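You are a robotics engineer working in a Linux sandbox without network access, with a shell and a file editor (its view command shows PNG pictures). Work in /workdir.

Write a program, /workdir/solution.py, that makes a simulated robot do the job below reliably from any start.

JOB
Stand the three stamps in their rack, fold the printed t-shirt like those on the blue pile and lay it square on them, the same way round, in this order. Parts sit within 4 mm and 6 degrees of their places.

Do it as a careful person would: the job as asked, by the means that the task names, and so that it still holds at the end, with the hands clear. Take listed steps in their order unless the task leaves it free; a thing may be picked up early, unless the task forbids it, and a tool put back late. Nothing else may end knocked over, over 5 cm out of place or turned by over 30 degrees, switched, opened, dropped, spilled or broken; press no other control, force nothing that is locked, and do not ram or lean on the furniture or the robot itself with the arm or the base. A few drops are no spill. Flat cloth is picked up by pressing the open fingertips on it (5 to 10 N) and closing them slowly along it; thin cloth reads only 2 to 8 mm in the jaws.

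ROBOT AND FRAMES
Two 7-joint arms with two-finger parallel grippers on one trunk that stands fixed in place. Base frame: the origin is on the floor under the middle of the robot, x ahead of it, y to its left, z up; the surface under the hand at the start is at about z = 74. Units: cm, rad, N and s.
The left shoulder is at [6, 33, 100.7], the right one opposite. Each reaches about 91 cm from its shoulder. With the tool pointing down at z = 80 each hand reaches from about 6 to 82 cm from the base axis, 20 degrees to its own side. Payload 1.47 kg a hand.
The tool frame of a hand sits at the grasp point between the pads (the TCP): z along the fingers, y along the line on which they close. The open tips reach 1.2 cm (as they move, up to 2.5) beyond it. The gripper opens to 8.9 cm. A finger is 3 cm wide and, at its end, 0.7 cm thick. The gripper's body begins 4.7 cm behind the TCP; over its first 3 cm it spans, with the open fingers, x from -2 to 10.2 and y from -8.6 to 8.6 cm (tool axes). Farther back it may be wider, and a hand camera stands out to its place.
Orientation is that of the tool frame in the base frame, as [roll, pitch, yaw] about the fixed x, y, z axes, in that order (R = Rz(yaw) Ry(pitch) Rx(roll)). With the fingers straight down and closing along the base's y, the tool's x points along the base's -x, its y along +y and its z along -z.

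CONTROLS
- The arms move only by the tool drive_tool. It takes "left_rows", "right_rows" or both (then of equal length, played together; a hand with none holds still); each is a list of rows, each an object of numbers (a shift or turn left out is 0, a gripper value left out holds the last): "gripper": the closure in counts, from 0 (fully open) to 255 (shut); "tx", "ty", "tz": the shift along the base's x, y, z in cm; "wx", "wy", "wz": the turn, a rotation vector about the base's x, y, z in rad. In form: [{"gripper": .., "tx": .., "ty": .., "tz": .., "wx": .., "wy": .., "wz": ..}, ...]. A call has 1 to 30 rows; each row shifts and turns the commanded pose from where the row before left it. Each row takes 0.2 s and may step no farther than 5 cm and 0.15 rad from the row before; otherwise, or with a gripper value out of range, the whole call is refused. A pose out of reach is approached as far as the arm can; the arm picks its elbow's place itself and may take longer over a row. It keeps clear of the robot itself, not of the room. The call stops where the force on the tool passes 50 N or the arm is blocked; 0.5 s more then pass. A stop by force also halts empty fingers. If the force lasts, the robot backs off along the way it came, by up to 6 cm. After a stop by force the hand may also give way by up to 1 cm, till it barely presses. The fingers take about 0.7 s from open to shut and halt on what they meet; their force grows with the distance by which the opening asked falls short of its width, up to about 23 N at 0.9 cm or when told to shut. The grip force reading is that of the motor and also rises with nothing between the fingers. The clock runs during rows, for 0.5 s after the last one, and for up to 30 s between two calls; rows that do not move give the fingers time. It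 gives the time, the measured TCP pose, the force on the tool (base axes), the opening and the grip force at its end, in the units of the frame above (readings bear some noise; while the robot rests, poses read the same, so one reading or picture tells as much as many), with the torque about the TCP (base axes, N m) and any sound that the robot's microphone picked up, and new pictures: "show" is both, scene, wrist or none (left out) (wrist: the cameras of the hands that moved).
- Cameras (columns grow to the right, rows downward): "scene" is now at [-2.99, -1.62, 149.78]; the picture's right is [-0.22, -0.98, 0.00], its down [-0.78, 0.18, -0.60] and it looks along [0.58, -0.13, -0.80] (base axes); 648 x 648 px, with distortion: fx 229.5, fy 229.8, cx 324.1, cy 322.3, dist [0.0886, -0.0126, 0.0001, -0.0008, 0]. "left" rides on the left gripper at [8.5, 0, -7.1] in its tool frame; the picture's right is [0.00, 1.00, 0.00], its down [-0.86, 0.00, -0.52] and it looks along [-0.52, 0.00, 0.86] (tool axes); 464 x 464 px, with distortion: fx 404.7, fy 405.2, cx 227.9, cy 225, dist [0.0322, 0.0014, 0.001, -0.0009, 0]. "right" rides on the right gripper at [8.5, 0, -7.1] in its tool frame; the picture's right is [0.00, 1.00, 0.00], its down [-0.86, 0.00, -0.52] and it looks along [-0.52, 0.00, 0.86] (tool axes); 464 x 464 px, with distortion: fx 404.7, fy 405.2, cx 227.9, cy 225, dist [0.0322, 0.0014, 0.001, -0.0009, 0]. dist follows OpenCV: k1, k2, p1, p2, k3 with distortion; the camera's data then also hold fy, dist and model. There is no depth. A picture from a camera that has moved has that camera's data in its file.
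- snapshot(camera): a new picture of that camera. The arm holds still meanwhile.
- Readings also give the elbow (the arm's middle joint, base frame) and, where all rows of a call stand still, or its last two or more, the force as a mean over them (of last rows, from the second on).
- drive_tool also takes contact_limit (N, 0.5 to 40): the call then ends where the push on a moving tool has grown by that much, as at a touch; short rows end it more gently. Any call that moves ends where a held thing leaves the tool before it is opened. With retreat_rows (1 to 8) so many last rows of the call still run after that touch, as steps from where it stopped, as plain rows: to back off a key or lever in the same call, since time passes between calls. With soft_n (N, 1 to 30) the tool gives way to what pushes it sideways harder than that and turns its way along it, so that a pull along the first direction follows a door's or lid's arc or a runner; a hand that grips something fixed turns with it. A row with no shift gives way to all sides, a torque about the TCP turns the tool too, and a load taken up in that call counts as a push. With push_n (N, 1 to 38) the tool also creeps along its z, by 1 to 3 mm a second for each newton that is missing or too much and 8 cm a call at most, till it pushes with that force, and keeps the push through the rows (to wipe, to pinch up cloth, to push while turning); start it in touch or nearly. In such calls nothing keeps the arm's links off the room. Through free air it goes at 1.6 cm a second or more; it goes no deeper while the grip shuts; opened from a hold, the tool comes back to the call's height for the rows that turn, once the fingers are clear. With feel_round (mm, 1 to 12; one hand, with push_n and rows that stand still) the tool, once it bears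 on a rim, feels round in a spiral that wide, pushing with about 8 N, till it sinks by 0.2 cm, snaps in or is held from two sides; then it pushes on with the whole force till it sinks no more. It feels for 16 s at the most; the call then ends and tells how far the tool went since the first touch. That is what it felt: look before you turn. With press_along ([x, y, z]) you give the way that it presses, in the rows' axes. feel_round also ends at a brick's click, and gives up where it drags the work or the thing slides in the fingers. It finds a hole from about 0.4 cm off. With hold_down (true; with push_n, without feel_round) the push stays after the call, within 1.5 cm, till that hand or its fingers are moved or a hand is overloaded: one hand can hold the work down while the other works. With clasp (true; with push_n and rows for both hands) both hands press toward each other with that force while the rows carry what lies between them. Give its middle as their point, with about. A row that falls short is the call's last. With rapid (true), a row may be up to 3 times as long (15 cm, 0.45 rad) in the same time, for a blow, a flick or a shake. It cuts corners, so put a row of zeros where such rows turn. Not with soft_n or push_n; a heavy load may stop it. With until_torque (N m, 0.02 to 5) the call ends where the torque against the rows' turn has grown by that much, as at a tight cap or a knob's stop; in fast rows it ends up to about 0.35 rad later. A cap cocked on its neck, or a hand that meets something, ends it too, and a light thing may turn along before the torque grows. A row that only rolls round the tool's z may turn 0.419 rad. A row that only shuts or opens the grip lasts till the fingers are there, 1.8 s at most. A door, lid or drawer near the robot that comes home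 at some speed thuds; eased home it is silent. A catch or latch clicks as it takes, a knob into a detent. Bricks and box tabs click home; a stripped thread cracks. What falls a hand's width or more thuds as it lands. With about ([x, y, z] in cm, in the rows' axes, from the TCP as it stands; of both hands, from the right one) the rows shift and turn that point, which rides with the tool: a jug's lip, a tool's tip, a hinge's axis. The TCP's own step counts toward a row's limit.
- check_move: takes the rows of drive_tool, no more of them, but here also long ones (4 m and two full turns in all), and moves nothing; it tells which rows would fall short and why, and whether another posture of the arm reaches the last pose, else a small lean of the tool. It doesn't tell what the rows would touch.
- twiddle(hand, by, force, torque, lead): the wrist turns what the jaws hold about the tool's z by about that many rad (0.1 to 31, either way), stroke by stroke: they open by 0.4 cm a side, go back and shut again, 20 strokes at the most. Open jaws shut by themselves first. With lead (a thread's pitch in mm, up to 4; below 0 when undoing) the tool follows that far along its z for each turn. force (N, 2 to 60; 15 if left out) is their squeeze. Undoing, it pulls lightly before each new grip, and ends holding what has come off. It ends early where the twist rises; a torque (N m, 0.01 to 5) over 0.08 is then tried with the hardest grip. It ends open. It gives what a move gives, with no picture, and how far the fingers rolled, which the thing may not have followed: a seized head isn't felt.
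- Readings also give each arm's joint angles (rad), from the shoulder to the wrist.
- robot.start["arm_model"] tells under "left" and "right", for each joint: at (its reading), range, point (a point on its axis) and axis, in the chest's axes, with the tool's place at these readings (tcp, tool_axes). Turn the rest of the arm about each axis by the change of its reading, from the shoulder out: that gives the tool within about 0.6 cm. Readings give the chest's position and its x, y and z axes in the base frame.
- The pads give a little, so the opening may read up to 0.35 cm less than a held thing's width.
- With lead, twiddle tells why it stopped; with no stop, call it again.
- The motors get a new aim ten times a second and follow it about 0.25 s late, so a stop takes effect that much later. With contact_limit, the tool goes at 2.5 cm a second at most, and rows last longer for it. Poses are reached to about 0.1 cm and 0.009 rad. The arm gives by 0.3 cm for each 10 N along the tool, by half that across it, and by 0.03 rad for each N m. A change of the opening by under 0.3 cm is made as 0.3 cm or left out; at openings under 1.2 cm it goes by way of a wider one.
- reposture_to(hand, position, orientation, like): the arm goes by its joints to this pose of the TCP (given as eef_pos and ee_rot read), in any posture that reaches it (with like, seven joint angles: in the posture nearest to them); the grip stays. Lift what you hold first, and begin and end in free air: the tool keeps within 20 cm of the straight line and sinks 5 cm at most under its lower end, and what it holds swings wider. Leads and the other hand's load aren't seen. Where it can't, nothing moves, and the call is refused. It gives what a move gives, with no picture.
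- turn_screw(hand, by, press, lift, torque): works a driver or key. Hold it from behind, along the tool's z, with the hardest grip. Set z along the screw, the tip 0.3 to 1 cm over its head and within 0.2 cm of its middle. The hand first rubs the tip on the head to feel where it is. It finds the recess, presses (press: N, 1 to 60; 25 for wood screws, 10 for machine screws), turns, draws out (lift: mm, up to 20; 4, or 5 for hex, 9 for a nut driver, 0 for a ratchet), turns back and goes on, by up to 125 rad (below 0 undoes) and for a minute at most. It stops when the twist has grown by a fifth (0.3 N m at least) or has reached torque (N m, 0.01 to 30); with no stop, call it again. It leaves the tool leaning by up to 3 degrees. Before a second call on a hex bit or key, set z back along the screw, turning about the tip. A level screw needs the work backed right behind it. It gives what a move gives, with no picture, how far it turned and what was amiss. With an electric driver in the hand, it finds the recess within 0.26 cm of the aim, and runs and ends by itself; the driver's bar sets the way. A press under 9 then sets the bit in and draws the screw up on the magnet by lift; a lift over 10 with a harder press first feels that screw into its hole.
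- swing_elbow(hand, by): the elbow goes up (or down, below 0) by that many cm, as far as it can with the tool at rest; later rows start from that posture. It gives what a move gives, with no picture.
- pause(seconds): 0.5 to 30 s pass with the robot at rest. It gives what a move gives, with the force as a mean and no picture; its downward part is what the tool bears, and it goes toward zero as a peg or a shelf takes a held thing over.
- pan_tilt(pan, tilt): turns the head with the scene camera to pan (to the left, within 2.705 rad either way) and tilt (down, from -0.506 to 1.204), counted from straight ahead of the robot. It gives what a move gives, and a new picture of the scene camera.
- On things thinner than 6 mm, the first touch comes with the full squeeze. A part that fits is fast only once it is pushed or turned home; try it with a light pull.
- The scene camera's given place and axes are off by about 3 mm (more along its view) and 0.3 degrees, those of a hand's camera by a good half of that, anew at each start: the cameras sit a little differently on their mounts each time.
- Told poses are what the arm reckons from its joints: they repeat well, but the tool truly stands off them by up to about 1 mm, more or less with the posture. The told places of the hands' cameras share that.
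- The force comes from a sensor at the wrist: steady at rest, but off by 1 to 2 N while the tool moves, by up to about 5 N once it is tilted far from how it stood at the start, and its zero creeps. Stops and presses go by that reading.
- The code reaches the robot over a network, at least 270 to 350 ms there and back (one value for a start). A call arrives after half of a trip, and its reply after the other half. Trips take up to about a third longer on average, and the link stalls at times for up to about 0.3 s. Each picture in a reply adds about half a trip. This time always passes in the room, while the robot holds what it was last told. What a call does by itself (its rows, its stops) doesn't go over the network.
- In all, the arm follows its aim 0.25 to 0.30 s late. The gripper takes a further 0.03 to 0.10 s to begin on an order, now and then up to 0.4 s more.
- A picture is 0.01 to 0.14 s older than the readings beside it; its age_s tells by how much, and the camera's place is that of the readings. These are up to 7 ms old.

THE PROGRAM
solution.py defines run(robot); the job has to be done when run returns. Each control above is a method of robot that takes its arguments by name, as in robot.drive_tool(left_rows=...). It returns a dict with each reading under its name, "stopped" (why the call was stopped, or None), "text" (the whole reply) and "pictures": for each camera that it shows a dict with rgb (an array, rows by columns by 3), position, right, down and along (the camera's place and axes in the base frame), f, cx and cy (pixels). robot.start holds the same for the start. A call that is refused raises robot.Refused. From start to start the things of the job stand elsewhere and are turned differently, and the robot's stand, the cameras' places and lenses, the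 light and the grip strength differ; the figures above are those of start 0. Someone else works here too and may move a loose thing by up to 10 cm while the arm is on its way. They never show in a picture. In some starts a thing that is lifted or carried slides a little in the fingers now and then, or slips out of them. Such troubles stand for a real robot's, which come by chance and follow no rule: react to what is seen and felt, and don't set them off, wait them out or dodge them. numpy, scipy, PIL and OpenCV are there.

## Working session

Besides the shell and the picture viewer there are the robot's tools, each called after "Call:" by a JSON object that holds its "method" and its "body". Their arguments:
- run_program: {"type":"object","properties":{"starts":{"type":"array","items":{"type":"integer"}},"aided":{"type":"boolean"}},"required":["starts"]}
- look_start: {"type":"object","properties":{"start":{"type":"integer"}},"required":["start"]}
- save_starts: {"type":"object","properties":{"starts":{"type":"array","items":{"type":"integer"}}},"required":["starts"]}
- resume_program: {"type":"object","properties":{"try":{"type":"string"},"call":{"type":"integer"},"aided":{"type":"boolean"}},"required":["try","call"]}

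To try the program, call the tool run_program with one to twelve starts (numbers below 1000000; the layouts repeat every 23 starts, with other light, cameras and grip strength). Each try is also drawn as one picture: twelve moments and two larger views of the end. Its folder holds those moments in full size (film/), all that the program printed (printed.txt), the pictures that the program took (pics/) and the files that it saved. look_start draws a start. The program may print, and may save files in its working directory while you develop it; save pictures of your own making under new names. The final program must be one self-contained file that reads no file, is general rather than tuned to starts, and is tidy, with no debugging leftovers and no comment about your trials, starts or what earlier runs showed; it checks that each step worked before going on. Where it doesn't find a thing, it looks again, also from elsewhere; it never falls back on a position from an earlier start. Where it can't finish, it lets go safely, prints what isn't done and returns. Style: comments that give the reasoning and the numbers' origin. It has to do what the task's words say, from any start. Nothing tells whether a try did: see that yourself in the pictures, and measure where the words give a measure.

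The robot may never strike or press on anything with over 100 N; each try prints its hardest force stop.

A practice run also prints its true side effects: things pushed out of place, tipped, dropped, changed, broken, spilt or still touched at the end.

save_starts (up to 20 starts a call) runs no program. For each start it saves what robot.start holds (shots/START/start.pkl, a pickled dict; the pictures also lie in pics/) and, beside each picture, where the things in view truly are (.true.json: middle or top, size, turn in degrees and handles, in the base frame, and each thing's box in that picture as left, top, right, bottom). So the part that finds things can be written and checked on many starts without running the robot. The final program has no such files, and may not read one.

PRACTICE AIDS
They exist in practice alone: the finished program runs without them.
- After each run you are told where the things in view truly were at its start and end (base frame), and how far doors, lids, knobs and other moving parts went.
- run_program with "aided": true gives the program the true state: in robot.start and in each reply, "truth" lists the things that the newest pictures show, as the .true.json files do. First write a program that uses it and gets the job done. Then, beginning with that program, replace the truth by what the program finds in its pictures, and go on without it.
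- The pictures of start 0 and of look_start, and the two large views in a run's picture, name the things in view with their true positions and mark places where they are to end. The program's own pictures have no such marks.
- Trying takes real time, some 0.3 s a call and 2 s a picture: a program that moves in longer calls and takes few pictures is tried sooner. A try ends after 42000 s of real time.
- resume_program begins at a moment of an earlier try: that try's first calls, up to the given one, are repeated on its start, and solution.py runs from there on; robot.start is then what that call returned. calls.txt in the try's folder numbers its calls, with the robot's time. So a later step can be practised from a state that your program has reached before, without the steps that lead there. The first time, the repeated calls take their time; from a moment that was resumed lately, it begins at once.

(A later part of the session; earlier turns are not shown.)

```bash
cd /workdir/dev && ls -la && wc -l p*.py && cat p1_base.py
```

```text
total 2576
drwxr-xr-x 2 agent agent    4096 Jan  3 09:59 .
drwxr-xr-x 7 agent agent    4096 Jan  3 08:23 ..
-rw-r--r-- 1 agent agent 1382655 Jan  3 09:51 a.png
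-rw-r--r-- 1 agent agent  489062 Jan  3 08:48 b.png
-rw-r--r-- 1 agent agent  561215 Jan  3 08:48 c.png
-rw-r--r-- 1 agent agent    1215 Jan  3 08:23 e1.py
-rw-r--r-- 1 agent agent     962 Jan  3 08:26 e2.py
-rw-r--r-- 1 agent agent     545 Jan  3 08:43 e3.py
-rw-r--r-- 1 agent agent     334 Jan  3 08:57 e4.py
-rw-r--r-- 1 agent agent    1751 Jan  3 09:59 e5.py
-rw-r--r-- 1 agent agent    1205 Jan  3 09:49 e6.py
-rw-r--r-- 1 agent agent     977 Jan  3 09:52 e7.py
-rw-r--r-- 1 agent agent    2059 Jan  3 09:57 g1.py
-rw-r--r-- 1 agent agent    2519 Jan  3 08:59 harness.py
-rw-r--r-- 1 agent agent    1718 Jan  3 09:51 layouts.pkl
-rw-r--r-- 1 agent agent    5753 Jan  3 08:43 lib0.py
-rw-r--r-- 1 agent agent     800 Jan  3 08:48 m1.py
-rw-r--r-- 1 agent agent    2344 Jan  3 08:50 m2.py
-rw-r--r-- 1 agent agent    2866 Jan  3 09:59 mock.py
-rw-r--r-- 1 agent agent   17445 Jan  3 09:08 p1_base.py
-rw-r--r-- 1 agent agent   22246 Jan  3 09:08 p2_stamps.py
-rw-r--r-- 1 agent agent    3747 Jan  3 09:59 p3_see.py
-rw-r--r-- 1 agent agent   16070 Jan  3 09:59 p4_fold.py
-rw-r--r-- 1 agent agent    9955 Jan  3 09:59 p4_old.py
-rw-r--r-- 1 agent agent    1469 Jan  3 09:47 sh2.py
-rw-r--r-- 1 agent agent    1157 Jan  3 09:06 sheet.py
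-rw-r--r-- 1 agent agent     890 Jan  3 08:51 t1.py
-rw-r--r-- 1 agent agent    1111 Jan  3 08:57 t2.py
-rw-r--r-- 1 agent agent    1829 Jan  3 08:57 t3.py
-rw-r--r-- 1 agent agent    1450 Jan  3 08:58 t4.py
-rw-r--r-- 1 agent agent     885 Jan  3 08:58 t5.py
-rw-r--r-- 1 agent agent     777 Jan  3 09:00 t6.py
-rw-r--r-- 1 agent agent     504 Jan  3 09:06 t7.py
-rw-r--r-- 1 agent agent    1166 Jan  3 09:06 t8.py
-rw-r--r-- 1 agent agent    1180 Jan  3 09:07 t9.py
-rw-r--r-- 1 agent agent    1865 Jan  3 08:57 util.py
  398 p1_base.py
  430 p2_stamps.py
   82 p3_see.py
  301 p4_fold.py
  188 p4_old.py
 1399 total
"""Stand three stamps in their rack, then fold the t-shirt and lay it on its pile.

Lengths are in cm, angles in degrees and forces in N, all in the robot's base frame.
"""
from collections import namedtuple
from functools import cached_property
from itertools import product

import cv2
import numpy as np
from scipy import ndimage
from scipy.spatial import cKDTree
from scipy.spatial.transform import Rotation

# ------------------------------------------------------------------------------ robot

HANDS = ("left", "right")
TABLE = 74.0
TABLE_WIDTH = 140.0
SHOULDER = {"left": np.array([6, 33, 100.7]), "right": np.array([6, -33, 100.7])}
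MIRROR = {"left": -1, "right": 1}  # the arms' joints count in mirrored senses
FULL_OPENING = 8.9
CAMERA_ON_TOOL = np.array([8.5, 0, -7.1])
CAMERA_SLANT = 31.0  # between a hand camera's view and the fingers

# From the arm model: the wrist's middle lies 24.7 cm behind the TCP and 7.6 cm off the
# tool's axis, and upper arm and forearm add up to 64.9 cm, of which 2 are kept in hand.
WRIST_BEHIND, WRIST_ASIDE, MAX_STRETCH = 24.7, 7.6, 62.9

# High and to the side, where a hand hides nothing on the table from the head camera.
PARKED = {"left": ((36, 36, 116), 90), "right": ((36, -48, 116), -90)}


class Trouble(Exception):
    """A step failed and could not be put right."""


# One corner of a hand's path. The hand gets there in rows of at most `step` cm, while its
# fingers go to `opening` (None: they stay).
Waypoint = namedtuple("Waypoint", "pos rot opening step", defaults=(None, 4.5))


def spin(vector):
    """The rotation matrix of a rotation vector."""
    return Rotation.from_rotvec(vector, degrees=True).as_matrix()


def wrap(angle, period=360):
    """The angle of least size that equals `angle` up to whole periods."""
    return (angle + period / 2) % period - period / 2


def bearing(vector):
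    return np.degrees(np.arctan2(vector[1], vector[0]))


def tool(yaw, lean=0.0):
    """Fingers down, the camera looking towards `yaw`; `lean` swings the tips that way."""
    return spin([0, 0, yaw]) @ spin([0, -lean, 0]) @ np.diag([-1.0, 1.0, -1.0])


def tip_length(opening):
    """How far the tips reach beyond the TCP (the fingers swing on links as they shut)."""
    return np.interp(opening, [0, 4.4, 7.0, FULL_OPENING], [2.4, 2.35, 1.75, 1.2])


def tips_at(point, rot, opening=0.0, step=4.5):
    """The waypoint that brings the middle between the fingertips to `point`."""
    return Waypoint(np.asarray(point) - tip_length(opening) * rot[:, 2], rot, opening, step)


def raised(way, height, step=4.5):
    return way._replace(pos=way.pos + np.array([0, 0, height]), step=step)


def stretch(hand, way):
    """The least distance from shoulder to wrist that a pose needs."""
    arm = way.pos - WRIST_BEHIND * way.rot[:, 2] - SHOULDER[hand]
    along = arm @ way.rot[:, 2]
    return np.hypot(along, np.linalg.norm(arm - along * way.rot[:, 2]) - WRIST_ASIDE)


def drawn_in(hand, way):
    """A waypoint in free air, moved level towards the shoulder until it is in easy reach."""
    inward = (SHOULDER[hand] - way.pos) * (1, 1, 0)
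    excess = max(0.0, stretch(hand, way) - MAX_STRETCH + 1)
    return way._replace(pos=way.pos + 1.2 * excess * inward / np.linalg.norm(inward))


def wrist_roll(hand, way):
    """The last joint's angle with the elbow up. It ends at 175 either way, which is where
    the hand camera faces the shoulder."""
    yaw = bearing(way.rot[:, 1]) - 90
    return wrap(MIRROR[hand] * (bearing(way.pos - SHOULDER[hand]) - yaw) - 180)


class Place(namedtuple("Place", "x y z yaw")):
    """Where a thing stands: the origin of its own axes and its turn about the vertical."""

    @property
    def pos(self):
        return np.array(self[:3], float)

    def to_base(self, points):
        return np.asarray(points, float) @ spin([0, 0, self.yaw]).T + self.pos

    def to_own(self, points):
        return (np.asarray(points, float) - self.pos) @ spin([0, 0, self.yaw])

    def shifted(self, by):
        return Place(*(self.pos + by), self.yaw)


class Arms:
    """Moves the hands through waypoints and keeps the latest readings."""

    def __init__(self, robot):
        self.robot = robot
        self.reading = robot.start
        self.table_colour = {name: Picture(data).table_colour()
                             for name, data in robot.start["pictures"].items()}

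    def pose(self, hand):
        rot = Rotation.from_euler("xyz", self.reading[hand + "_ee_rot"]).as_matrix()
        return Waypoint(np.array(self.reading[hand + "_eef_pos"]), rot)

    def opening(self, hand):
        return self.reading[hand + "_gripper_width"]

    def picture(self, camera):
        """The picture that came with the last move if it is unused, else a new one."""
        data = self.reading.get("pictures", {}).pop(camera, None)
        if data is None:
            data = self.robot.snapshot(camera=camera)["pictures"][camera]
        picture = Picture(data, self.table_colour[camera])
        if camera in HANDS:
            picture.hide_fingers(self.pose(camera), self.opening(camera))
        return picture

    def rows(self, paths, split=True):
        """Rows that take each hand from where it is through its path, all in step."""
        rows = {hand + "_rows": [] for hand in paths}
        at = {hand: self.pose(hand) for hand in paths}
        for ways in zip(*paths.values()):
            legs, count = {}, 1
            for hand, way in zip(paths, ways):
                shift = way.pos - at[hand].pos
                turn = Rotation.from_matrix(way.rot @ at[hand].rot.T).as_rotvec()
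                legs[hand], at[hand] = np.r_[shift, turn], way
                if split:  # a row may turn by 0.15 rad at most
                    need = max(np.linalg.norm(shift) / way.step, np.linalg.norm(turn) / 0.14)
                    count = max(count, int(np.ceil(need)))
            for hand, way in zip(paths, ways):
                row = dict(zip(("tx", "ty", "tz", "wx", "wy", "wz"),
                               (legs[hand] / count).tolist()))
                if way.opening is not None:
                    row["gripper"] = int(round(255 * (1 - way.opening / FULL_OPENING)))
                rows[hand + "_rows"] += [row] * count
        return rows

    def can_follow(self, paths):
        reply = self.robot.check_move(**self.rows(paths, split=False))
        return "would fall short" not in reply["text"]

    def follow(self, paths, show=None, **options):
        """Drive along {hand: [waypoints]}. False if something stopped the move."""
        rows = self.rows(paths)
        count = len(next(iter(rows.values())))
        for first in range(0, count, 30):
            if show and first + 30 >= count:
                options["show"] = show
            part = {name: some[first:first + 30] for name, some in rows.items()}
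            self.reading = self.robot.drive_tool(**part, **options)
            if self.reading["stopped"]:
                return False
        return True

    def move(self, hand, *ways, **options):
        return self.follow({hand: ways}, **options)

    def is_at(self, hand, way, within=0.6):
        now = self.pose(hand)
        turn = Rotation.from_matrix(way.rot @ now.rot.T).magnitude()
        return np.linalg.norm(way.pos - now.pos) < within and turn < 0.05

    def set_fingers(self, hands, opening, **options):
        self.follow({hand: [self.pose(hand)._replace(opening=opening)] * 2 for hand in hands},
                    **options)

    def swing(self, hand, way):
        """Go through free air by the joints, to the posture with the elbow up. That keeps
        the elbows off the wall and off each other, and the joints away from their ends.
        False if the pose is not reached."""
        like = [np.radians(MIRROR[hand] * bearing(way.pos - SHOULDER[hand])),
                0.3, 0.0, 1.7, 0.0, 1.2, np.radians(wrist_roll(hand, way))]
        try:
            self.reading = self.robot.reposture_to(
                hand=hand, position=[float(value) for value in way.pos],
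                orientation=Rotation.from_matrix(way.rot).as_euler("xyz").tolist(),
                like=[float(angle) for angle in like])
        except self.robot.Refused:
            if not self.can_follow({hand: [way]}):
                return False
            self.move(hand, way)
        if way.opening is not None and abs(way.opening - self.opening(hand)) > 0.3:
            self.set_fingers([hand], way.opening)
        return self.is_at(hand, way)

    def rise(self, hands, height):
        """Lift the hands to `height` over the table, where they are lower."""
        lacks = {hand: TABLE + height - self.pose(hand).pos[2] for hand in hands}
        paths = {hand: [raised(self.pose(hand), min(lack, 5)),
                        drawn_in(hand, raised(self.pose(hand), lack))]
                 for hand, lack in lacks.items() if lack > 1}
        if paths:
            self.follow(paths)

    def travel(self, hand, way):
        """A swing may sag by 5 cm, so it starts from a height where that hits nothing."""
        self.rise([hand], 16)
        if not self.swing(hand, way):
            raise Trouble(f"the {hand} hand cannot get to {np.round(way.pos)}")

    def park(self, hand):
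        pos, yaw = PARKED[hand]
        way = Waypoint(np.array(pos, float), tool(yaw))
        if not self.is_at(hand, way):
            self.travel(hand, way)

    def look_down(self, hand, point, distance, yaw):
        """A hand picture of `point` from `distance` away: from straight above if the arm
        gets there, else from as little aslant towards the shoulder as it needs."""
        outward = bearing(point - SHOULDER[hand])
        for slant in range(0, 50, 5):
            tilt = spin(spin([0, 0, outward]) @ [0, -slant, 0])
            rot = tilt @ tool(yaw, -CAMERA_SLANT)
            way = Waypoint(point + distance * tilt[:, 2] - rot @ CAMERA_ON_TOOL, rot)
            if stretch(hand, way) < MAX_STRETCH - 1:
                break
        self.travel(hand, way)
        return self.picture(hand)


# ---------------------------------------------------------------------------- pictures

def box_corners(half_x, half_y, low, high):
    return np.array(list(product((-half_x, half_x), (-half_y, half_y), (low, high))), float)


def fill_hull(image, pixels, value=1):
    """Paint the convex hull of some points, to a sixteenth of a pixel."""
    hull = cv2.convexHull(np.round(np.clip(pixels, -5000, 5000) * 16).astype(np.int32))
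    cv2.fillConvexPoly(image, hull, value, shift=4)


def sample(image, pixels):
    """The image's values at (column, row) positions; 0 outside it."""
    return ndimage.map_coordinates(image, [pixels[..., 1], pixels[..., 0]], order=1)


class Picture:
    """A camera picture with its geometry.

    Colours are log ratios, taken against the bare table's in the same camera, so that
    neither shade nor colour cast matters. Against the table, wood is redder (red over green)
    by 0.2 to 0.3 and the cloth bluer (blue over red) by 0.75; the limits lie halfway.
    """

    def __init__(self, data, table_colour=(0.0, 0.0)):
        self.origin = np.array(data["position"], float)
        self.axes = np.array([data["right"], data["down"], data["along"]], float)
        self.focal = np.array([data["f"], data.get("fy", data["f"])])
        self.centre = np.array([data["cx"], data["cy"]])
        self.distortion = data.get("dist", np.zeros(5))
        rgb = np.asarray(data["rgb"], np.float32)
        self.light = np.log(rgb.mean(axis=2) + 4)
        red, green, blue = cv2.split(np.log(cv2.GaussianBlur(rgb, (0, 0), 0.8) + 4))
        self.redness = red - green - table_colour[0]
        self.blueness = blue - red - table_colour[1]
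        self.clear = np.ones(self.light.shape, np.float32)  # 0 where a finger is in the way

    def project(self, points):
        local = (np.asarray(points, float) - self.origin) @ self.axes.T
        depth = np.maximum(local[..., 2], 0.1)
        # The lens model bends back far outside the picture, so stop short of that.
        x, y = (np.clip(local[..., axis] / depth, -1.6, 1.6) for axis in (0, 1))
        k1, k2, p1, p2, k3 = self.distortion
        r2 = x * x + y * y
        gain = 1 + r2 * (k1 + r2 * (k2 + r2 * k3))
        bent = np.stack([x * gain + 2 * p1 * x * y + p2 * (r2 + 2 * x * x),
                         y * gain + 2 * p2 * x * y + p1 * (r2 + 2 * y * y)], axis=-1)
        return bent * self.focal + self.centre

    def onto_level(self, points, z):
        """Where the lines of sight through `points` meet the level z."""
        rays = np.asarray(points, float) - self.origin
        return self.origin + rays * (z - self.origin[2]) / rays[..., 2:]

    def hide_fingers(self, pose, opening):
        """Mask each finger: 3 cm wide, 0.7 cm thick at its tip, thicker towards its links."""
        tip, inner = tip_length(opening), opening / 2 - 0.1
        sections = ((tip + 0.1, 1.4, 1.0), (tip - 1.2, 1.7, 1.6), (tip - 6.5, 2.0, 4.5))
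        for side in (-1, 1):
            corners = [(x, side * y, z) for z, half, thick in sections
                       for x in (-half, half) for y in (inner, inner + thick)]
            fill_hull(self.clear, self.project(corners @ pose.rot.T + pose.pos), 0)

    @cached_property
    def slopes(self):
        """Slopes (across, down) of lightness and redness. The broad slopes are taken off,
        because shadows have soft edges and things sharp ones."""
        return [[ndimage.gaussian_filter(image, 1.1, order=order)
                 - ndimage.gaussian_filter(image, 4.0, order=order) for order in ((0, 1), (1, 0))]
                for image in (self.light, 2 * self.redness)]

    def edge_strength(self, pixels, along):
        """From 0 to 1, for edges in the directions `along`. It levels off at steps of more
        than about a fifth, so that no single strong edge rules a fit."""
        power = sum((sample(across, pixels) * along[:, 1] - sample(down, pixels) * along[:, 0]) ** 2
                    for across, down in self.slopes)
        return power ** 0.75 / (power ** 0.75 + 0.045 ** 1.5)

    def table_colour(self):
        """Most of what is bright within the arms' reach is bare table."""
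        plan = Plan(self, (65, -10, TABLE), 40, 1)
        light = plan.of(self.light)
        bright = plan.seen & (light > np.percentile(light[plan.seen], 90) - 0.3)
        return [np.median(plan.of(colour)[bright]) for colour in (self.redness, self.blueness)]


class Plan:
    """A picture redrawn as seen from above: a square of the level through `middle`, reaching
    `radius` to each side, with `scale` cells per cm. Columns run along x, rows along y."""

    def __init__(self, picture, middle, radius, scale):
        self.picture, self.scale = picture, scale
        self.corner = np.asarray(middle, float) - (radius, radius, 0)
        cells = np.arange(int(2 * radius * scale) + 1)
        self.points = self.to_base(np.stack(np.meshgrid(cells, cells), axis=-1))
        self.pixels = picture.project(self.points)
        self.seen = self.of(picture.clear) > 0.99

    def of(self, image):
        return sample(image, self.pixels)

    def to_base(self, cells):
        flat = np.asarray(cells, float) / self.scale
        return self.corner + np.concatenate([flat, np.zeros_like(flat[..., :1])], axis=-1)

    def to_cells(self, points):
        """The cells behind `points`, as the camera sees them."""
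        level = self.picture.onto_level(points, self.corner[2])
        return (level - self.corner)[..., :2] * self.scale

    def bare(self):
        """The table's own colour."""
        red, blue = (ndimage.median_filter(self.of(colour), 3)
                     for colour in (self.picture.redness, self.picture.blueness))
        return self.seen & (np.abs(red) < 0.05) & (np.abs(blue + 0.02) < 0.09)

    def wood(self):
        return self.seen & (self.of(self.picture.redness) > 0.12)

    def cloth(self):
        return self.seen & (self.of(self.picture.blueness) > 0.36)

    def silhouette(self, place, boxes):
        image = np.zeros(self.seen.shape, np.uint8)
        for box in boxes:
            fill_hull(image, self.to_cells(place.to_base(box_corners(*box))))
        return image > 0

    def grown(self, mask, by):
        """The mask widened by `by` cm all round."""
        return ndimage.distance_transform_edt(~mask) <= by * self.scale


class Table(namedtuple("Table", "front right left")):
    """The table's edges: x of the front one, y of the two sides."""

    def holds(self, points):
        x, y = points[..., 0], points[..., 1]
        return (x > self.front) & (y > self.right) & (y < self.left)


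def find_table(picture):
    plan = Plan(picture, (60, -15, TABLE), 100, 2)
    labels, _ = ndimage.label(ndimage.binary_opening(plan.bare(), iterations=2))
    ahead = labels[np.linalg.norm(plan.points[..., :2] - (60, -15), axis=-1) < 45]
    if not ahead.any():
        return None
    x, y, _ = plan.points[labels == np.bincount(ahead[ahead > 0]).argmax()].T
    # The top's front face has the same colour; seen from the head it adds about 1.3 cm.
    front = np.percentile(x[np.abs(y + 15) < 40], 0.3) + 1.3
    # The walls have much the table's colour. Only the front right corner shows against the
    # floor, so the left edge goes by the table's width.
    right = y[(x > front) & (x < front + 8)].min()
    return Table(front, right, right + TABLE_WIDTH)
```

```bash
cd /workdir/dev && cat p4_fold.py && cat e5.py
```

```text
# ----------------------------------------------------------------------------- folding

FOLDED = (11.45, 9.45)  # half the length and width of the shirts on the pile
PILE_TOP = TABLE + 4.1
REACH = 69.5  # level distance from a shoulder at which upright fingers still reach the table


def flat(points):
    """Points as complex numbers x + iy, which makes turning many of them a product."""
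    points = np.asarray(points, float)
    return points[..., 0] + 1j * points[..., 1]


def heading(yaw):
    return np.exp(1j * np.radians(yaw))


def gap_to_box(points, place, half_x, half_y):
    """The distance of complex points from a rectangle; negative inside it."""
    own = (points - flat(place)) / heading(place.yaw)
    x, y = np.abs(own.real) - half_x, np.abs(own.imag) - half_y
    return np.hypot(np.maximum(x, 0), np.maximum(y, 0)) + np.minimum(np.maximum(x, y), 0)


class ShirtJob:
    """Folds the t-shirt as it lies, print up, and lays it on the pile."""

    CLOTH = TABLE + 0.4  # top of the flat shirt
    V = {}

    def __init__(self, arms, table, rack):
        self.arms, self.table, self.rack = arms, table, rack
        self.shirt = self.pile = None

    def run(self):
        self.find_both()
        self.make_room({"left": (-19, 12, 0), "right": (3, -12, 0)}, self.side_fold_needs)
        self.fold_side(-1)
        self.fold_side(1)
        print('STRIP')  #DEV
        self.make_room({"left": (-17, 0, 0), "right": (3, 0, 0)}, self.half_fold_needs, 8.5)
        print('HALF')  #DEV
        self.fold_in_half()
        print('PACKET')  #DEV
        self.lay_on_pile()

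    def find_both(self):
        for hand in HANDS:
            self.arms.park(hand)
        shirts = find_shirts(self.arms.picture("scene"), (62, -30, self.CLOTH), 75, 2)
        self.shirt, pile = shirts[:2]
        self.shirt.point_collar(bearing(self.shirt.place.pos - self.shirt.middle))
        pile.point_collar(bearing(pile.middle - pile.place.pos))
        self.pile = self.measure(pile.place._replace(z=PILE_TOP), 42, 180).centre
        note('pile', self.pile)  #DEV
        self.shirt = self.measure(self.shirt.place, 56, -90)

    def measure(self, place, distance=56, yaw=-90):
        self.arms.park("left")
        if self.arms.opening("right") < FULL_OPENING - 0.5:
            self.arms.set_fingers(["right"], FULL_OPENING)
        aim = place.to_base((-1.5 if distance > 50 else 4, 0, 0))
        shirts = find_shirts(self.arms.look_down("right", aim, distance, yaw), aim, 42, 6)
        shirt = min(shirts, key=lambda shirt: np.linalg.norm(shirt.place.pos - place.pos))
        shirt.point_collar(place.yaw)
        note('shirt', shirt.place, shirt.area, shirt.box, shirt.whole, [shirt.span(1, x) for x in ((-25, -15, -6, 4, 12) if shirt.size[0] > 42 else (-2, 4, 10))])  #DEV
        show_truth(self.arms)  #DEV
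        return shirt

    # Sliding

    def side_fold_needs(self, at):
        """By how much the hands fall short of the side folds' pinches. `at` takes a point in
        the shirt's axes to the base frame."""
        left, right = (flat(SHOULDER[hand]) for hand in HANDS)
        lacks = [abs(at(-25 - 12j) - left) - REACH, abs(at(-25 + 7j) - left) - REACH,
                 abs(at(11 - 9.5j) - right) - REACH, abs(at(11 - self.V['gain'] + 7j) - right) - REACH + 1,
                 self.table.front + 2 - at(-27 - 12.5j).real]
        return np.maximum(lacks, 0).sum(axis=0)

    def half_fold_needs(self, at):
        lacks = [abs(at(-7 + 6.5j) - flat(SHOULDER["left"])) - REACH + 1]
        if self.V['H'] < 22:
            along = (at(1) - at(0)) / heading(self.pile.yaw)
            end = at(-7 + self.V['back'] - self.travel)
            lacks += [0.2 * (abs(np.angle(along, deg=True)) - 6), self.table.front + 6 - end.real]
        return np.maximum(lacks, 0).sum(axis=0)

    def make_room(self, spots, needs, opening=6.0):
        """Slide the shirt, pressed at `spots`, until it lies as the next folds need it."""
        for _ in range(3):
            place = self.shirt.place
            if needs(lambda point: flat(place) + point * heading(place.yaw)) < 0.6:
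                return
            reached = {hand: self.reachable_spot(hand, np.array(spot, float)) for hand, spot in spots.items()}
            goal = self.best_place(reached, needs)
            self.slide(goal, reached, opening)
            self.shirt = self.measure(goal)

    def reachable_spot(self, hand, spot):
        """The spot, or the first one from there towards the hem that the hand reaches."""
        for back in np.arange(0, 8, 0.5):
            if abs(flat(self.shirt.place.to_base(spot - (back, 0, 0)) - SHOULDER[hand])) < REACH + 0.5:
                break
        return spot - (back, 0, 0)

    PIVOT = -5.0  # the middle of the shirt's weight, along its x

    def best_place(self, spots, needs):
        start = self.shirt.place
        moves = np.array(list(product(np.arange(-14, 9.0), np.arange(-10, 22.0), np.arange(-60, 61.0, 5))))
        pivot = flat(start) + self.PIVOT * heading(start.yaw)

        def at(points, share=1.0):
            turned = np.multiply.outer(points - self.PIVOT, heading(start.yaw + share * moves[:, 2]))
            return pivot + share * flat(moves) + turned

        # The shirt may end a centimetre off, so the needs must be met with that to spare.
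        lack = np.mean([needs(lambda point: at(point) + error) for error in (1, 1j, -1, -1j)], axis=0)
        cost = 15 * lack + 0.6 * np.abs(flat(moves)) + 0.25 * np.abs(moves[:, 2])
        best = np.argsort(cost)[:4000]
        moves, cost, lack = moves[best], cost[best], lack[best]
        rim = np.unique(np.round(flat(self.shirt.rim) / 2.5), return_index=True)[1]
        hull = cv2.convexHull(self.shirt.rim[:, :2].astype(np.float32))[:, 0]
        outline = np.r_[flat(self.shirt.rim[rim]), flat(hull)]
        faults = []
        for share in np.linspace(0.2, 1, 7):
            cloth = at(outline, share)
            fault = [2 - self.gap_to_others(cloth).min(axis=0), self.table.front - 6 - cloth.real.min(axis=0)]
            for hand, spot in spots.items():
                tips = at(flat(spot), share)
                fault += [abs(tips - flat(SHOULDER[hand])) - REACH - 0.5, self.table.front + 5 - tips.real,
                          9 - self.gap_to_others(tips)]
            faults.append(np.maximum(fault, 0))
        faults = np.max(faults, axis=0)
        best = np.argmin(cost + 30 * faults.sum(axis=0))
        note('move', moves[best], lack[best], faults[:, best], list(spots.values()))  #DEV
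        origin = at(0)[best]
        return Place(origin.real, origin.imag, start.z, start.yaw + moves[best, 2])

    def gap_to_others(self, points):
        """The lower shirt of the pile may stick out by a centimetre."""
        return np.minimum(gap_to_box(points, self.rack, *RACK[:2]),
                          gap_to_box(points, self.pile, *FOLDED) - 0.5)

    def slide(self, goal, spots, opening):
        arms, start = self.arms, self.shirt.place
        pivot = np.array([self.PIVOT, 0, 0])
        places = []
        for share in np.linspace(0, 1, 7):
            yaw = start.yaw + share * (goal.yaw - start.yaw)
            middle = (1 - share) * start.to_base(pivot) + share * goal.to_base(pivot)
            places.append(Place(*(middle - spin([0, 0, yaw]) @ pivot), yaw))
        paths = {hand: [tips_at(place.to_base(spot), tool(180 + place.yaw), opening, 1.9)
                        for place in places] for hand, spot in spots.items()}
        self.come_down_on({hand: path[0] for hand, path in paths.items()})
        arms.follow({hand: [raised(way, arms.pose(hand).pos[2] - way.pos[2], way.step)
                            for way in [path[0]] * 4 + path[1:]] for hand, path in paths.items()}, push_n=4)
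        arms.rise(HANDS, 16)

    def come_down_on(self, ways):
        arms = self.arms
        for hand in ("right", "left"):
            if hand in ways:
                above = raised(ways[hand], 12)
                if hand == "left":
                    above = above._replace(pos=above.pos + (0, 7, 0))
                arms.travel(hand, drawn_in(hand, above))
        arms.follow({hand: [raised(way, 3.5), raised(way, 0.25 + 1.2 * abs(way.rot[2, 0]), step=1.2)] for hand, way in ways.items()})

    def pinch(self, ways):
        arms = self.arms
        self.come_down_on(ways)
        opening = max(way.opening for way in ways.values())
        widths = [opening] * 3 + list(np.linspace(opening, 0, int(opening / self.V['close']) + 1)[1:]) + [0]
        arms.follow({hand: [arms.pose(hand)._replace(opening=width) for width in widths] for hand in ways},
                    push_n=7, press_along=[0, 0, -1], show="wrist")

    @staticmethod
    def leaned_to_reach(hand, points, yaw):
        """The hand's orientation, leaned along its fingers' breadth as little as the points need."""
        for lean in (0, -6, 6, -12, 12, -18, 18, -24, 24):
            if all(stretch(hand, tips_at(point, tool(yaw, lean))) < MAX_STRETCH for point in points):
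                note('lean', hand, lean)  #DEV
                return tool(yaw, lean)
        raise Trouble("the t-shirt is out of reach")

    def fold_side(self, side):
        arms, shirt, V = self.arms, self.shirt, self.V
        line = -9.5 if side < 0 else 10.0
        end = V['drag'] if side < 0 else V['end']
        top = V['top']
        hem, shoulder = shirt.span(0, line)
        spots = {"left": shirt.place.to_base((hem + 2.8, line, 0)), "right": shirt.place.to_base((shoulder - 2.8, line, 0))}
        outward = spin([0, 0, shirt.place.yaw]) @ [0, side, 0]
        for spot in spots.values():
            spot[2] = self.CLOTH
        rots = {hand: self.leaned_to_reach(hand, [spot + max(end + 1.5, 0) * outward, spot, spot - 12 * outward + (0, 0, top)], shirt.place.yaw + 180)
                for hand, spot in spots.items()}

        def follow(*corners):
            arms.follow({hand: [tips_at(spots[hand] + out * outward + (0, 0, up),
                                        spin(lean * np.cross((0, 0, 1), outward)) @ rots[hand], opening, step)
                                for out, up, lean, opening, step in corners] for hand in HANDS}, show="scene")
            show_truth(arms)  #DEV
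        self.pinch({hand: tips_at(spots[hand], rots[hand], V['pinch']) for hand in HANDS})
        lean = V['lean'] if side < 0 else 0
        inward = -12 if side < 0 else -15.5
        follow((-0.5, 2, 0, 0, 1), (-3, 7, 0, 0, 2.2), (-8, top - 2.5, 0, 0, 2.5), (inward + 1, top, 0, 0, 2.5), (inward, top, 0, 0, 1),
               (end - 10, 9, lean / 4, 0, 2.2), (end - 6.5, 4.3, lean / 2, 0, 2), (end - 3, 2.3, lean, 0, 1.5), (end, 1.2, lean, 0, 1.2))
        back = np.tan(np.radians(lean))
        follow((end, 1.2, lean, 2.2, 1), (end + 1.5, 2.0, lean, 2.2, 1), (end + 1.5 + 2 * back, 5, lean, 2.2, 2))
        arms.rise(HANDS, 16)
        self.shirt = self.measure(shirt.place._replace(z=TABLE + 1.0))

    @property
    def travel(self):
        return 23 + max(0, 17 - self.V['H'])

    def fold_in_half(self):
        arms, shirt, V = self.arms, self.shirt, self.V
        fold = shirt.box[1][0] - 23.3
        edges = shirt.span(1, fold, 2)
        strip = Place(*shirt.place.to_base((fold, np.mean(edges), 0))[:2], TABLE + 0.7, shirt.place.yaw)
        half = np.ptp(edges) / 2 - V['hinset']

        def ways(frame, x, up, lean=0, opening=0.0, step=2.2):
            for lean in range(int(lean), 65, 3):
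                tilt = spin(spin([0, 0, frame.yaw]) @ [0, -lean, 0])
                both = {hand: tips_at(frame.to_base((x, side * half, up)), tilt @ tool(frame.yaw - 90 * side), opening, step)
                        for hand, side in zip(HANDS, (1, -1))}
                if all(stretch(hand, way) < MAX_STRETCH for hand, way in both.items()):
                    return both
            raise Trouble("the half fold is out of reach")

        def follow(*corners, show="both"):
            arms.follow({hand: [corner[hand] for corner in corners] for hand in HANDS}, show=show)
            show_truth(arms)  #DEV
        self.pinch(ways(strip, 0, 0, opening=V['hpinch']))
        H, back, travel, lean = V['H'], V['back'], self.travel, V['hlean']
        follow(ways(strip, 0, 2, step=1), ways(strip, 0.3 * back, 0.6 * H), ways(strip, back, H))
        if H >= 22:
            end = self.beside_pile()
            mid = Place(*(strip.to_base((back, 0, 0)) + end.to_base((travel, 0, 0))) / 2, (strip.yaw + end.yaw) / 2)
            follow(ways(mid, 0, H), ways(end, travel, H))
            H = 17
        else:
            end = Place(*strip.to_base((back - travel, 0, 0)), strip.yaw)
        follow(ways(end, travel - 1, min(H, 17.5)), ways(end, 17, min(H, 15.5)), ways(end, 9, min(H - 1, 10), lean / 2), show="scene")
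        follow(ways(end, 3, 4.5, lean), ways(end, 0, 1.8, lean, step=1.2), show="scene")
        follow(ways(end, 0, 1.8, lean, 2.8), ways(end, -1.5, 2.8, lean, 2.8, 1), ways(end, -1.5 - 3 * np.tan(np.radians(lean)), 6.5, lean, 2.8), show=None)
        arms.follow({hand: [drawn_in(hand, way._replace(pos=way.pos + (0, 6 * side, 0)))] for (hand, way), side in zip(ways(end, -4, 15, 0, 2.8, 4.5).items(), (1, -1))})
        self.shirt = self.measure(Place(*end.to_base((5, 0, 0))[:2], TABLE + 2, end.yaw), 42, 180)

    def beside_pile(self):
        """Where the half fold's crease should end: in line with the pile's, on its left."""
        options = []
        for x, y in product(np.arange(-30, 5.0), np.arange(24, 75.0)):
            end = Place(*self.pile.to_base((x, y, 0))[:2], TABLE + 0.7, self.pile.yaw)
            tilt = spin(spin([0, 0, end.yaw]) @ [0, -30, 0])
            need = max(stretch("left", tips_at(end.to_base((x, 6.5, up)), tilt @ tool(0))) for x, up in ((self.travel, self.V['H']), (0, 1)))
            outline = flat(end.to_base(ring(13, 9.5, 0, 0)[::10, 0] + (11, 0, 0)))
            fault = max(0, need - MAX_STRETCH + 1) + max(0, self.table.front + 2 - outline.real.min()) + max(0, 6 - self.gap_to_others(outline).min())
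            options.append((30 * fault + 3 * abs(x + 9.5) + 0.5 * y, end))
        note('beside', self.pile.to_own(min(options)[1].pos), min(options)[0])  #DEV
        return min(options)[1]

    def lay_on_pile(self):
        arms, shirt, pile, V = self.arms, self.shirt, self.pile, self.V
        packet = shirt.centre._replace(z=TABLE + 1.2)
        own = np.array([-0.5, V['inset'] - shirt.size[1] / 2, 0])
        spot, goal = packet.to_base(own), pile.to_base(own)
        rot = self.leaned_to_reach("right", [goal + (0, -1, 4)], pile.yaw + 180)
        first = spin([0, 0, packet.yaw - pile.yaw]) @ rot
        view = tool(bearing(pile.pos - (28, -12, 0)), 48)  #DEV
        arms.travel("left", Waypoint(np.array([26, -8, 96.]), view, FULL_OPENING))  #DEV
        self.pinch({"right": tips_at(spot, first, V['tpinch'])})
        start = pile.to_own(spot)

        def way(y, up, lean=V['tlean'], opening=0.0, step=1.5):
            x = np.interp(y, [FOLDED[1] + 3, max(start[1], FOLDED[1] + 4)], [own[0], start[0]])
            for lean in range(int(lean), -1, -5):
                way = tips_at(pile.to_base((x, y, up)), spin(spin([0, 0, pile.yaw]) @ [lean, 0, 0]) @ rot, opening, step)
                if stretch("right", way) < MAX_STRETCH:
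                    break
            return way

        def follow(*ways):
            arms.move("right", *ways, show="both")
            show_truth(arms)  #DEV
            arms.picture("left")  #DEV
        up = V['up']
        low = [way(y, -1.0) for y in (start[1] - 3, FOLDED[1] + 10) if start[1] > FOLDED[1] + 14]
        follow(tips_at(spot + (0, 0, 1.5), first, 0, 1), *low, way(FOLDED[1] + 3, up))
        follow(way(FOLDED[1] - 4, up), way(0, V['up2']))
        follow(way(own[1] + 4, V['up2']), way(own[1] + V['short'], 1.8, step=1))
        y = own[1] + V['short']
        follow(way(y, 1.8, opening=3.5), way(y - 1, 2.8, opening=3.5, step=0.7), way(y - 1 - 3 * np.tan(np.radians(V['tlean'])), 7, opening=3.5))
        self.measure(Place(*pile.to_base((-5, 0, 2)), pile.yaw), 42, 180)
KEY={0:43.52,1:49.49,2:37.87,3:38.39,4:41.78,5:48.23,6:40.93,7:38.34,8:38.06,9:38.92,10:43.95,11:56.43,12:44.73,13:43.8,14:43.85,15:45.48,16:40.04,17:39.12,18:36.74,19:44.02,20:47.98,21:41.05,22:38.94}
NAMES='gain pinch close lean drag end top | H back hinset hpinch hlean | inset tpinch tlean up up2 short'.replace('|','').split()
VAR={
 0:(7,3.5,.45, 0,3,-1,14,   23,4,3,4,30,   3.5,4.5, 0,5,3,2),
 1:(0,3.5,.8,40,3,-1,14,    12,8,3,4,30,   1.2,5,45,4,2.5,1),
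 8:(0,3.5,.6, 0,2,-2,14,    15,10,3,4,0,   2.5,8.5,45,5,3,1.5),
 10:(0,4.5,.6,40,2,-1,15,   23,4,4,5,45,   5,8.5,0,6,3,3),
 14:(7,3.5,.45,0,3,0,14,    23,0,3,4,0,    1.2,5,0,6,3,1.5),
 11:(5,3.5,.6,40,3,-1,13,   23,0,4,3.5,30, 3.5,4.5,30,4,2.5,1.5),
 17:(8,3.5,.45,20,3,-1,14,  18,10,3,4,30,  3.5,4.5,50,5,5,1),
 5:(8,4.0,.6, 0,4,-1.5,15,  23,4,2.5,6,45, 2.5,8.5,0,4,4,2.5),
 16:(0,3.0,.45,40,3,-1,14,  9,6,3,4,30,    1.2,5,55,7,3,1),
 21:(3,3.5,1.1,20,3,-1,14,  15,8,4,6,45,   5,5,0,5,3,2),
 13:(3,4.0,.6,0,3,-.5,14,   23,0,4,8,30,   2.0,7,30,3,2,1.5),
 2:(7,3.5,.45,30,3,-1,14,   12,8,4,5,0,    4,7,50,6,3,1.5),
}
def set_variant(start):
    n=min(KEY,key=lambda k:abs(KEY[k]-start['left_eef_pos'][0])); ShirtJob.V=dict(zip(NAMES,VAR.get(n,VAR[0])))
def run(robot):
    robot=Spy(robot)
    arms=Arms(robot)
    set_variant(robot.start)
    for h in HANDS: arms.park(h)
    arms.reading=robot.pan_tilt(pan=-0.15,tilt=0.93)
    table=find_table(arms.picture('scene')); note('table',table)
    sj=StampJob(arms,table)
    try: sj.run()
    except Trouble as e: print('TROUBLE',e)
    print('SHIRT')
    j=ShirtJob(arms,table,sj.rack)
    try: j.run()
    except Exception as e:
        import traceback; print(traceback.format_exc())
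    side_views(arms,j.pile.shifted([-4,0,0]),(70,290))
```

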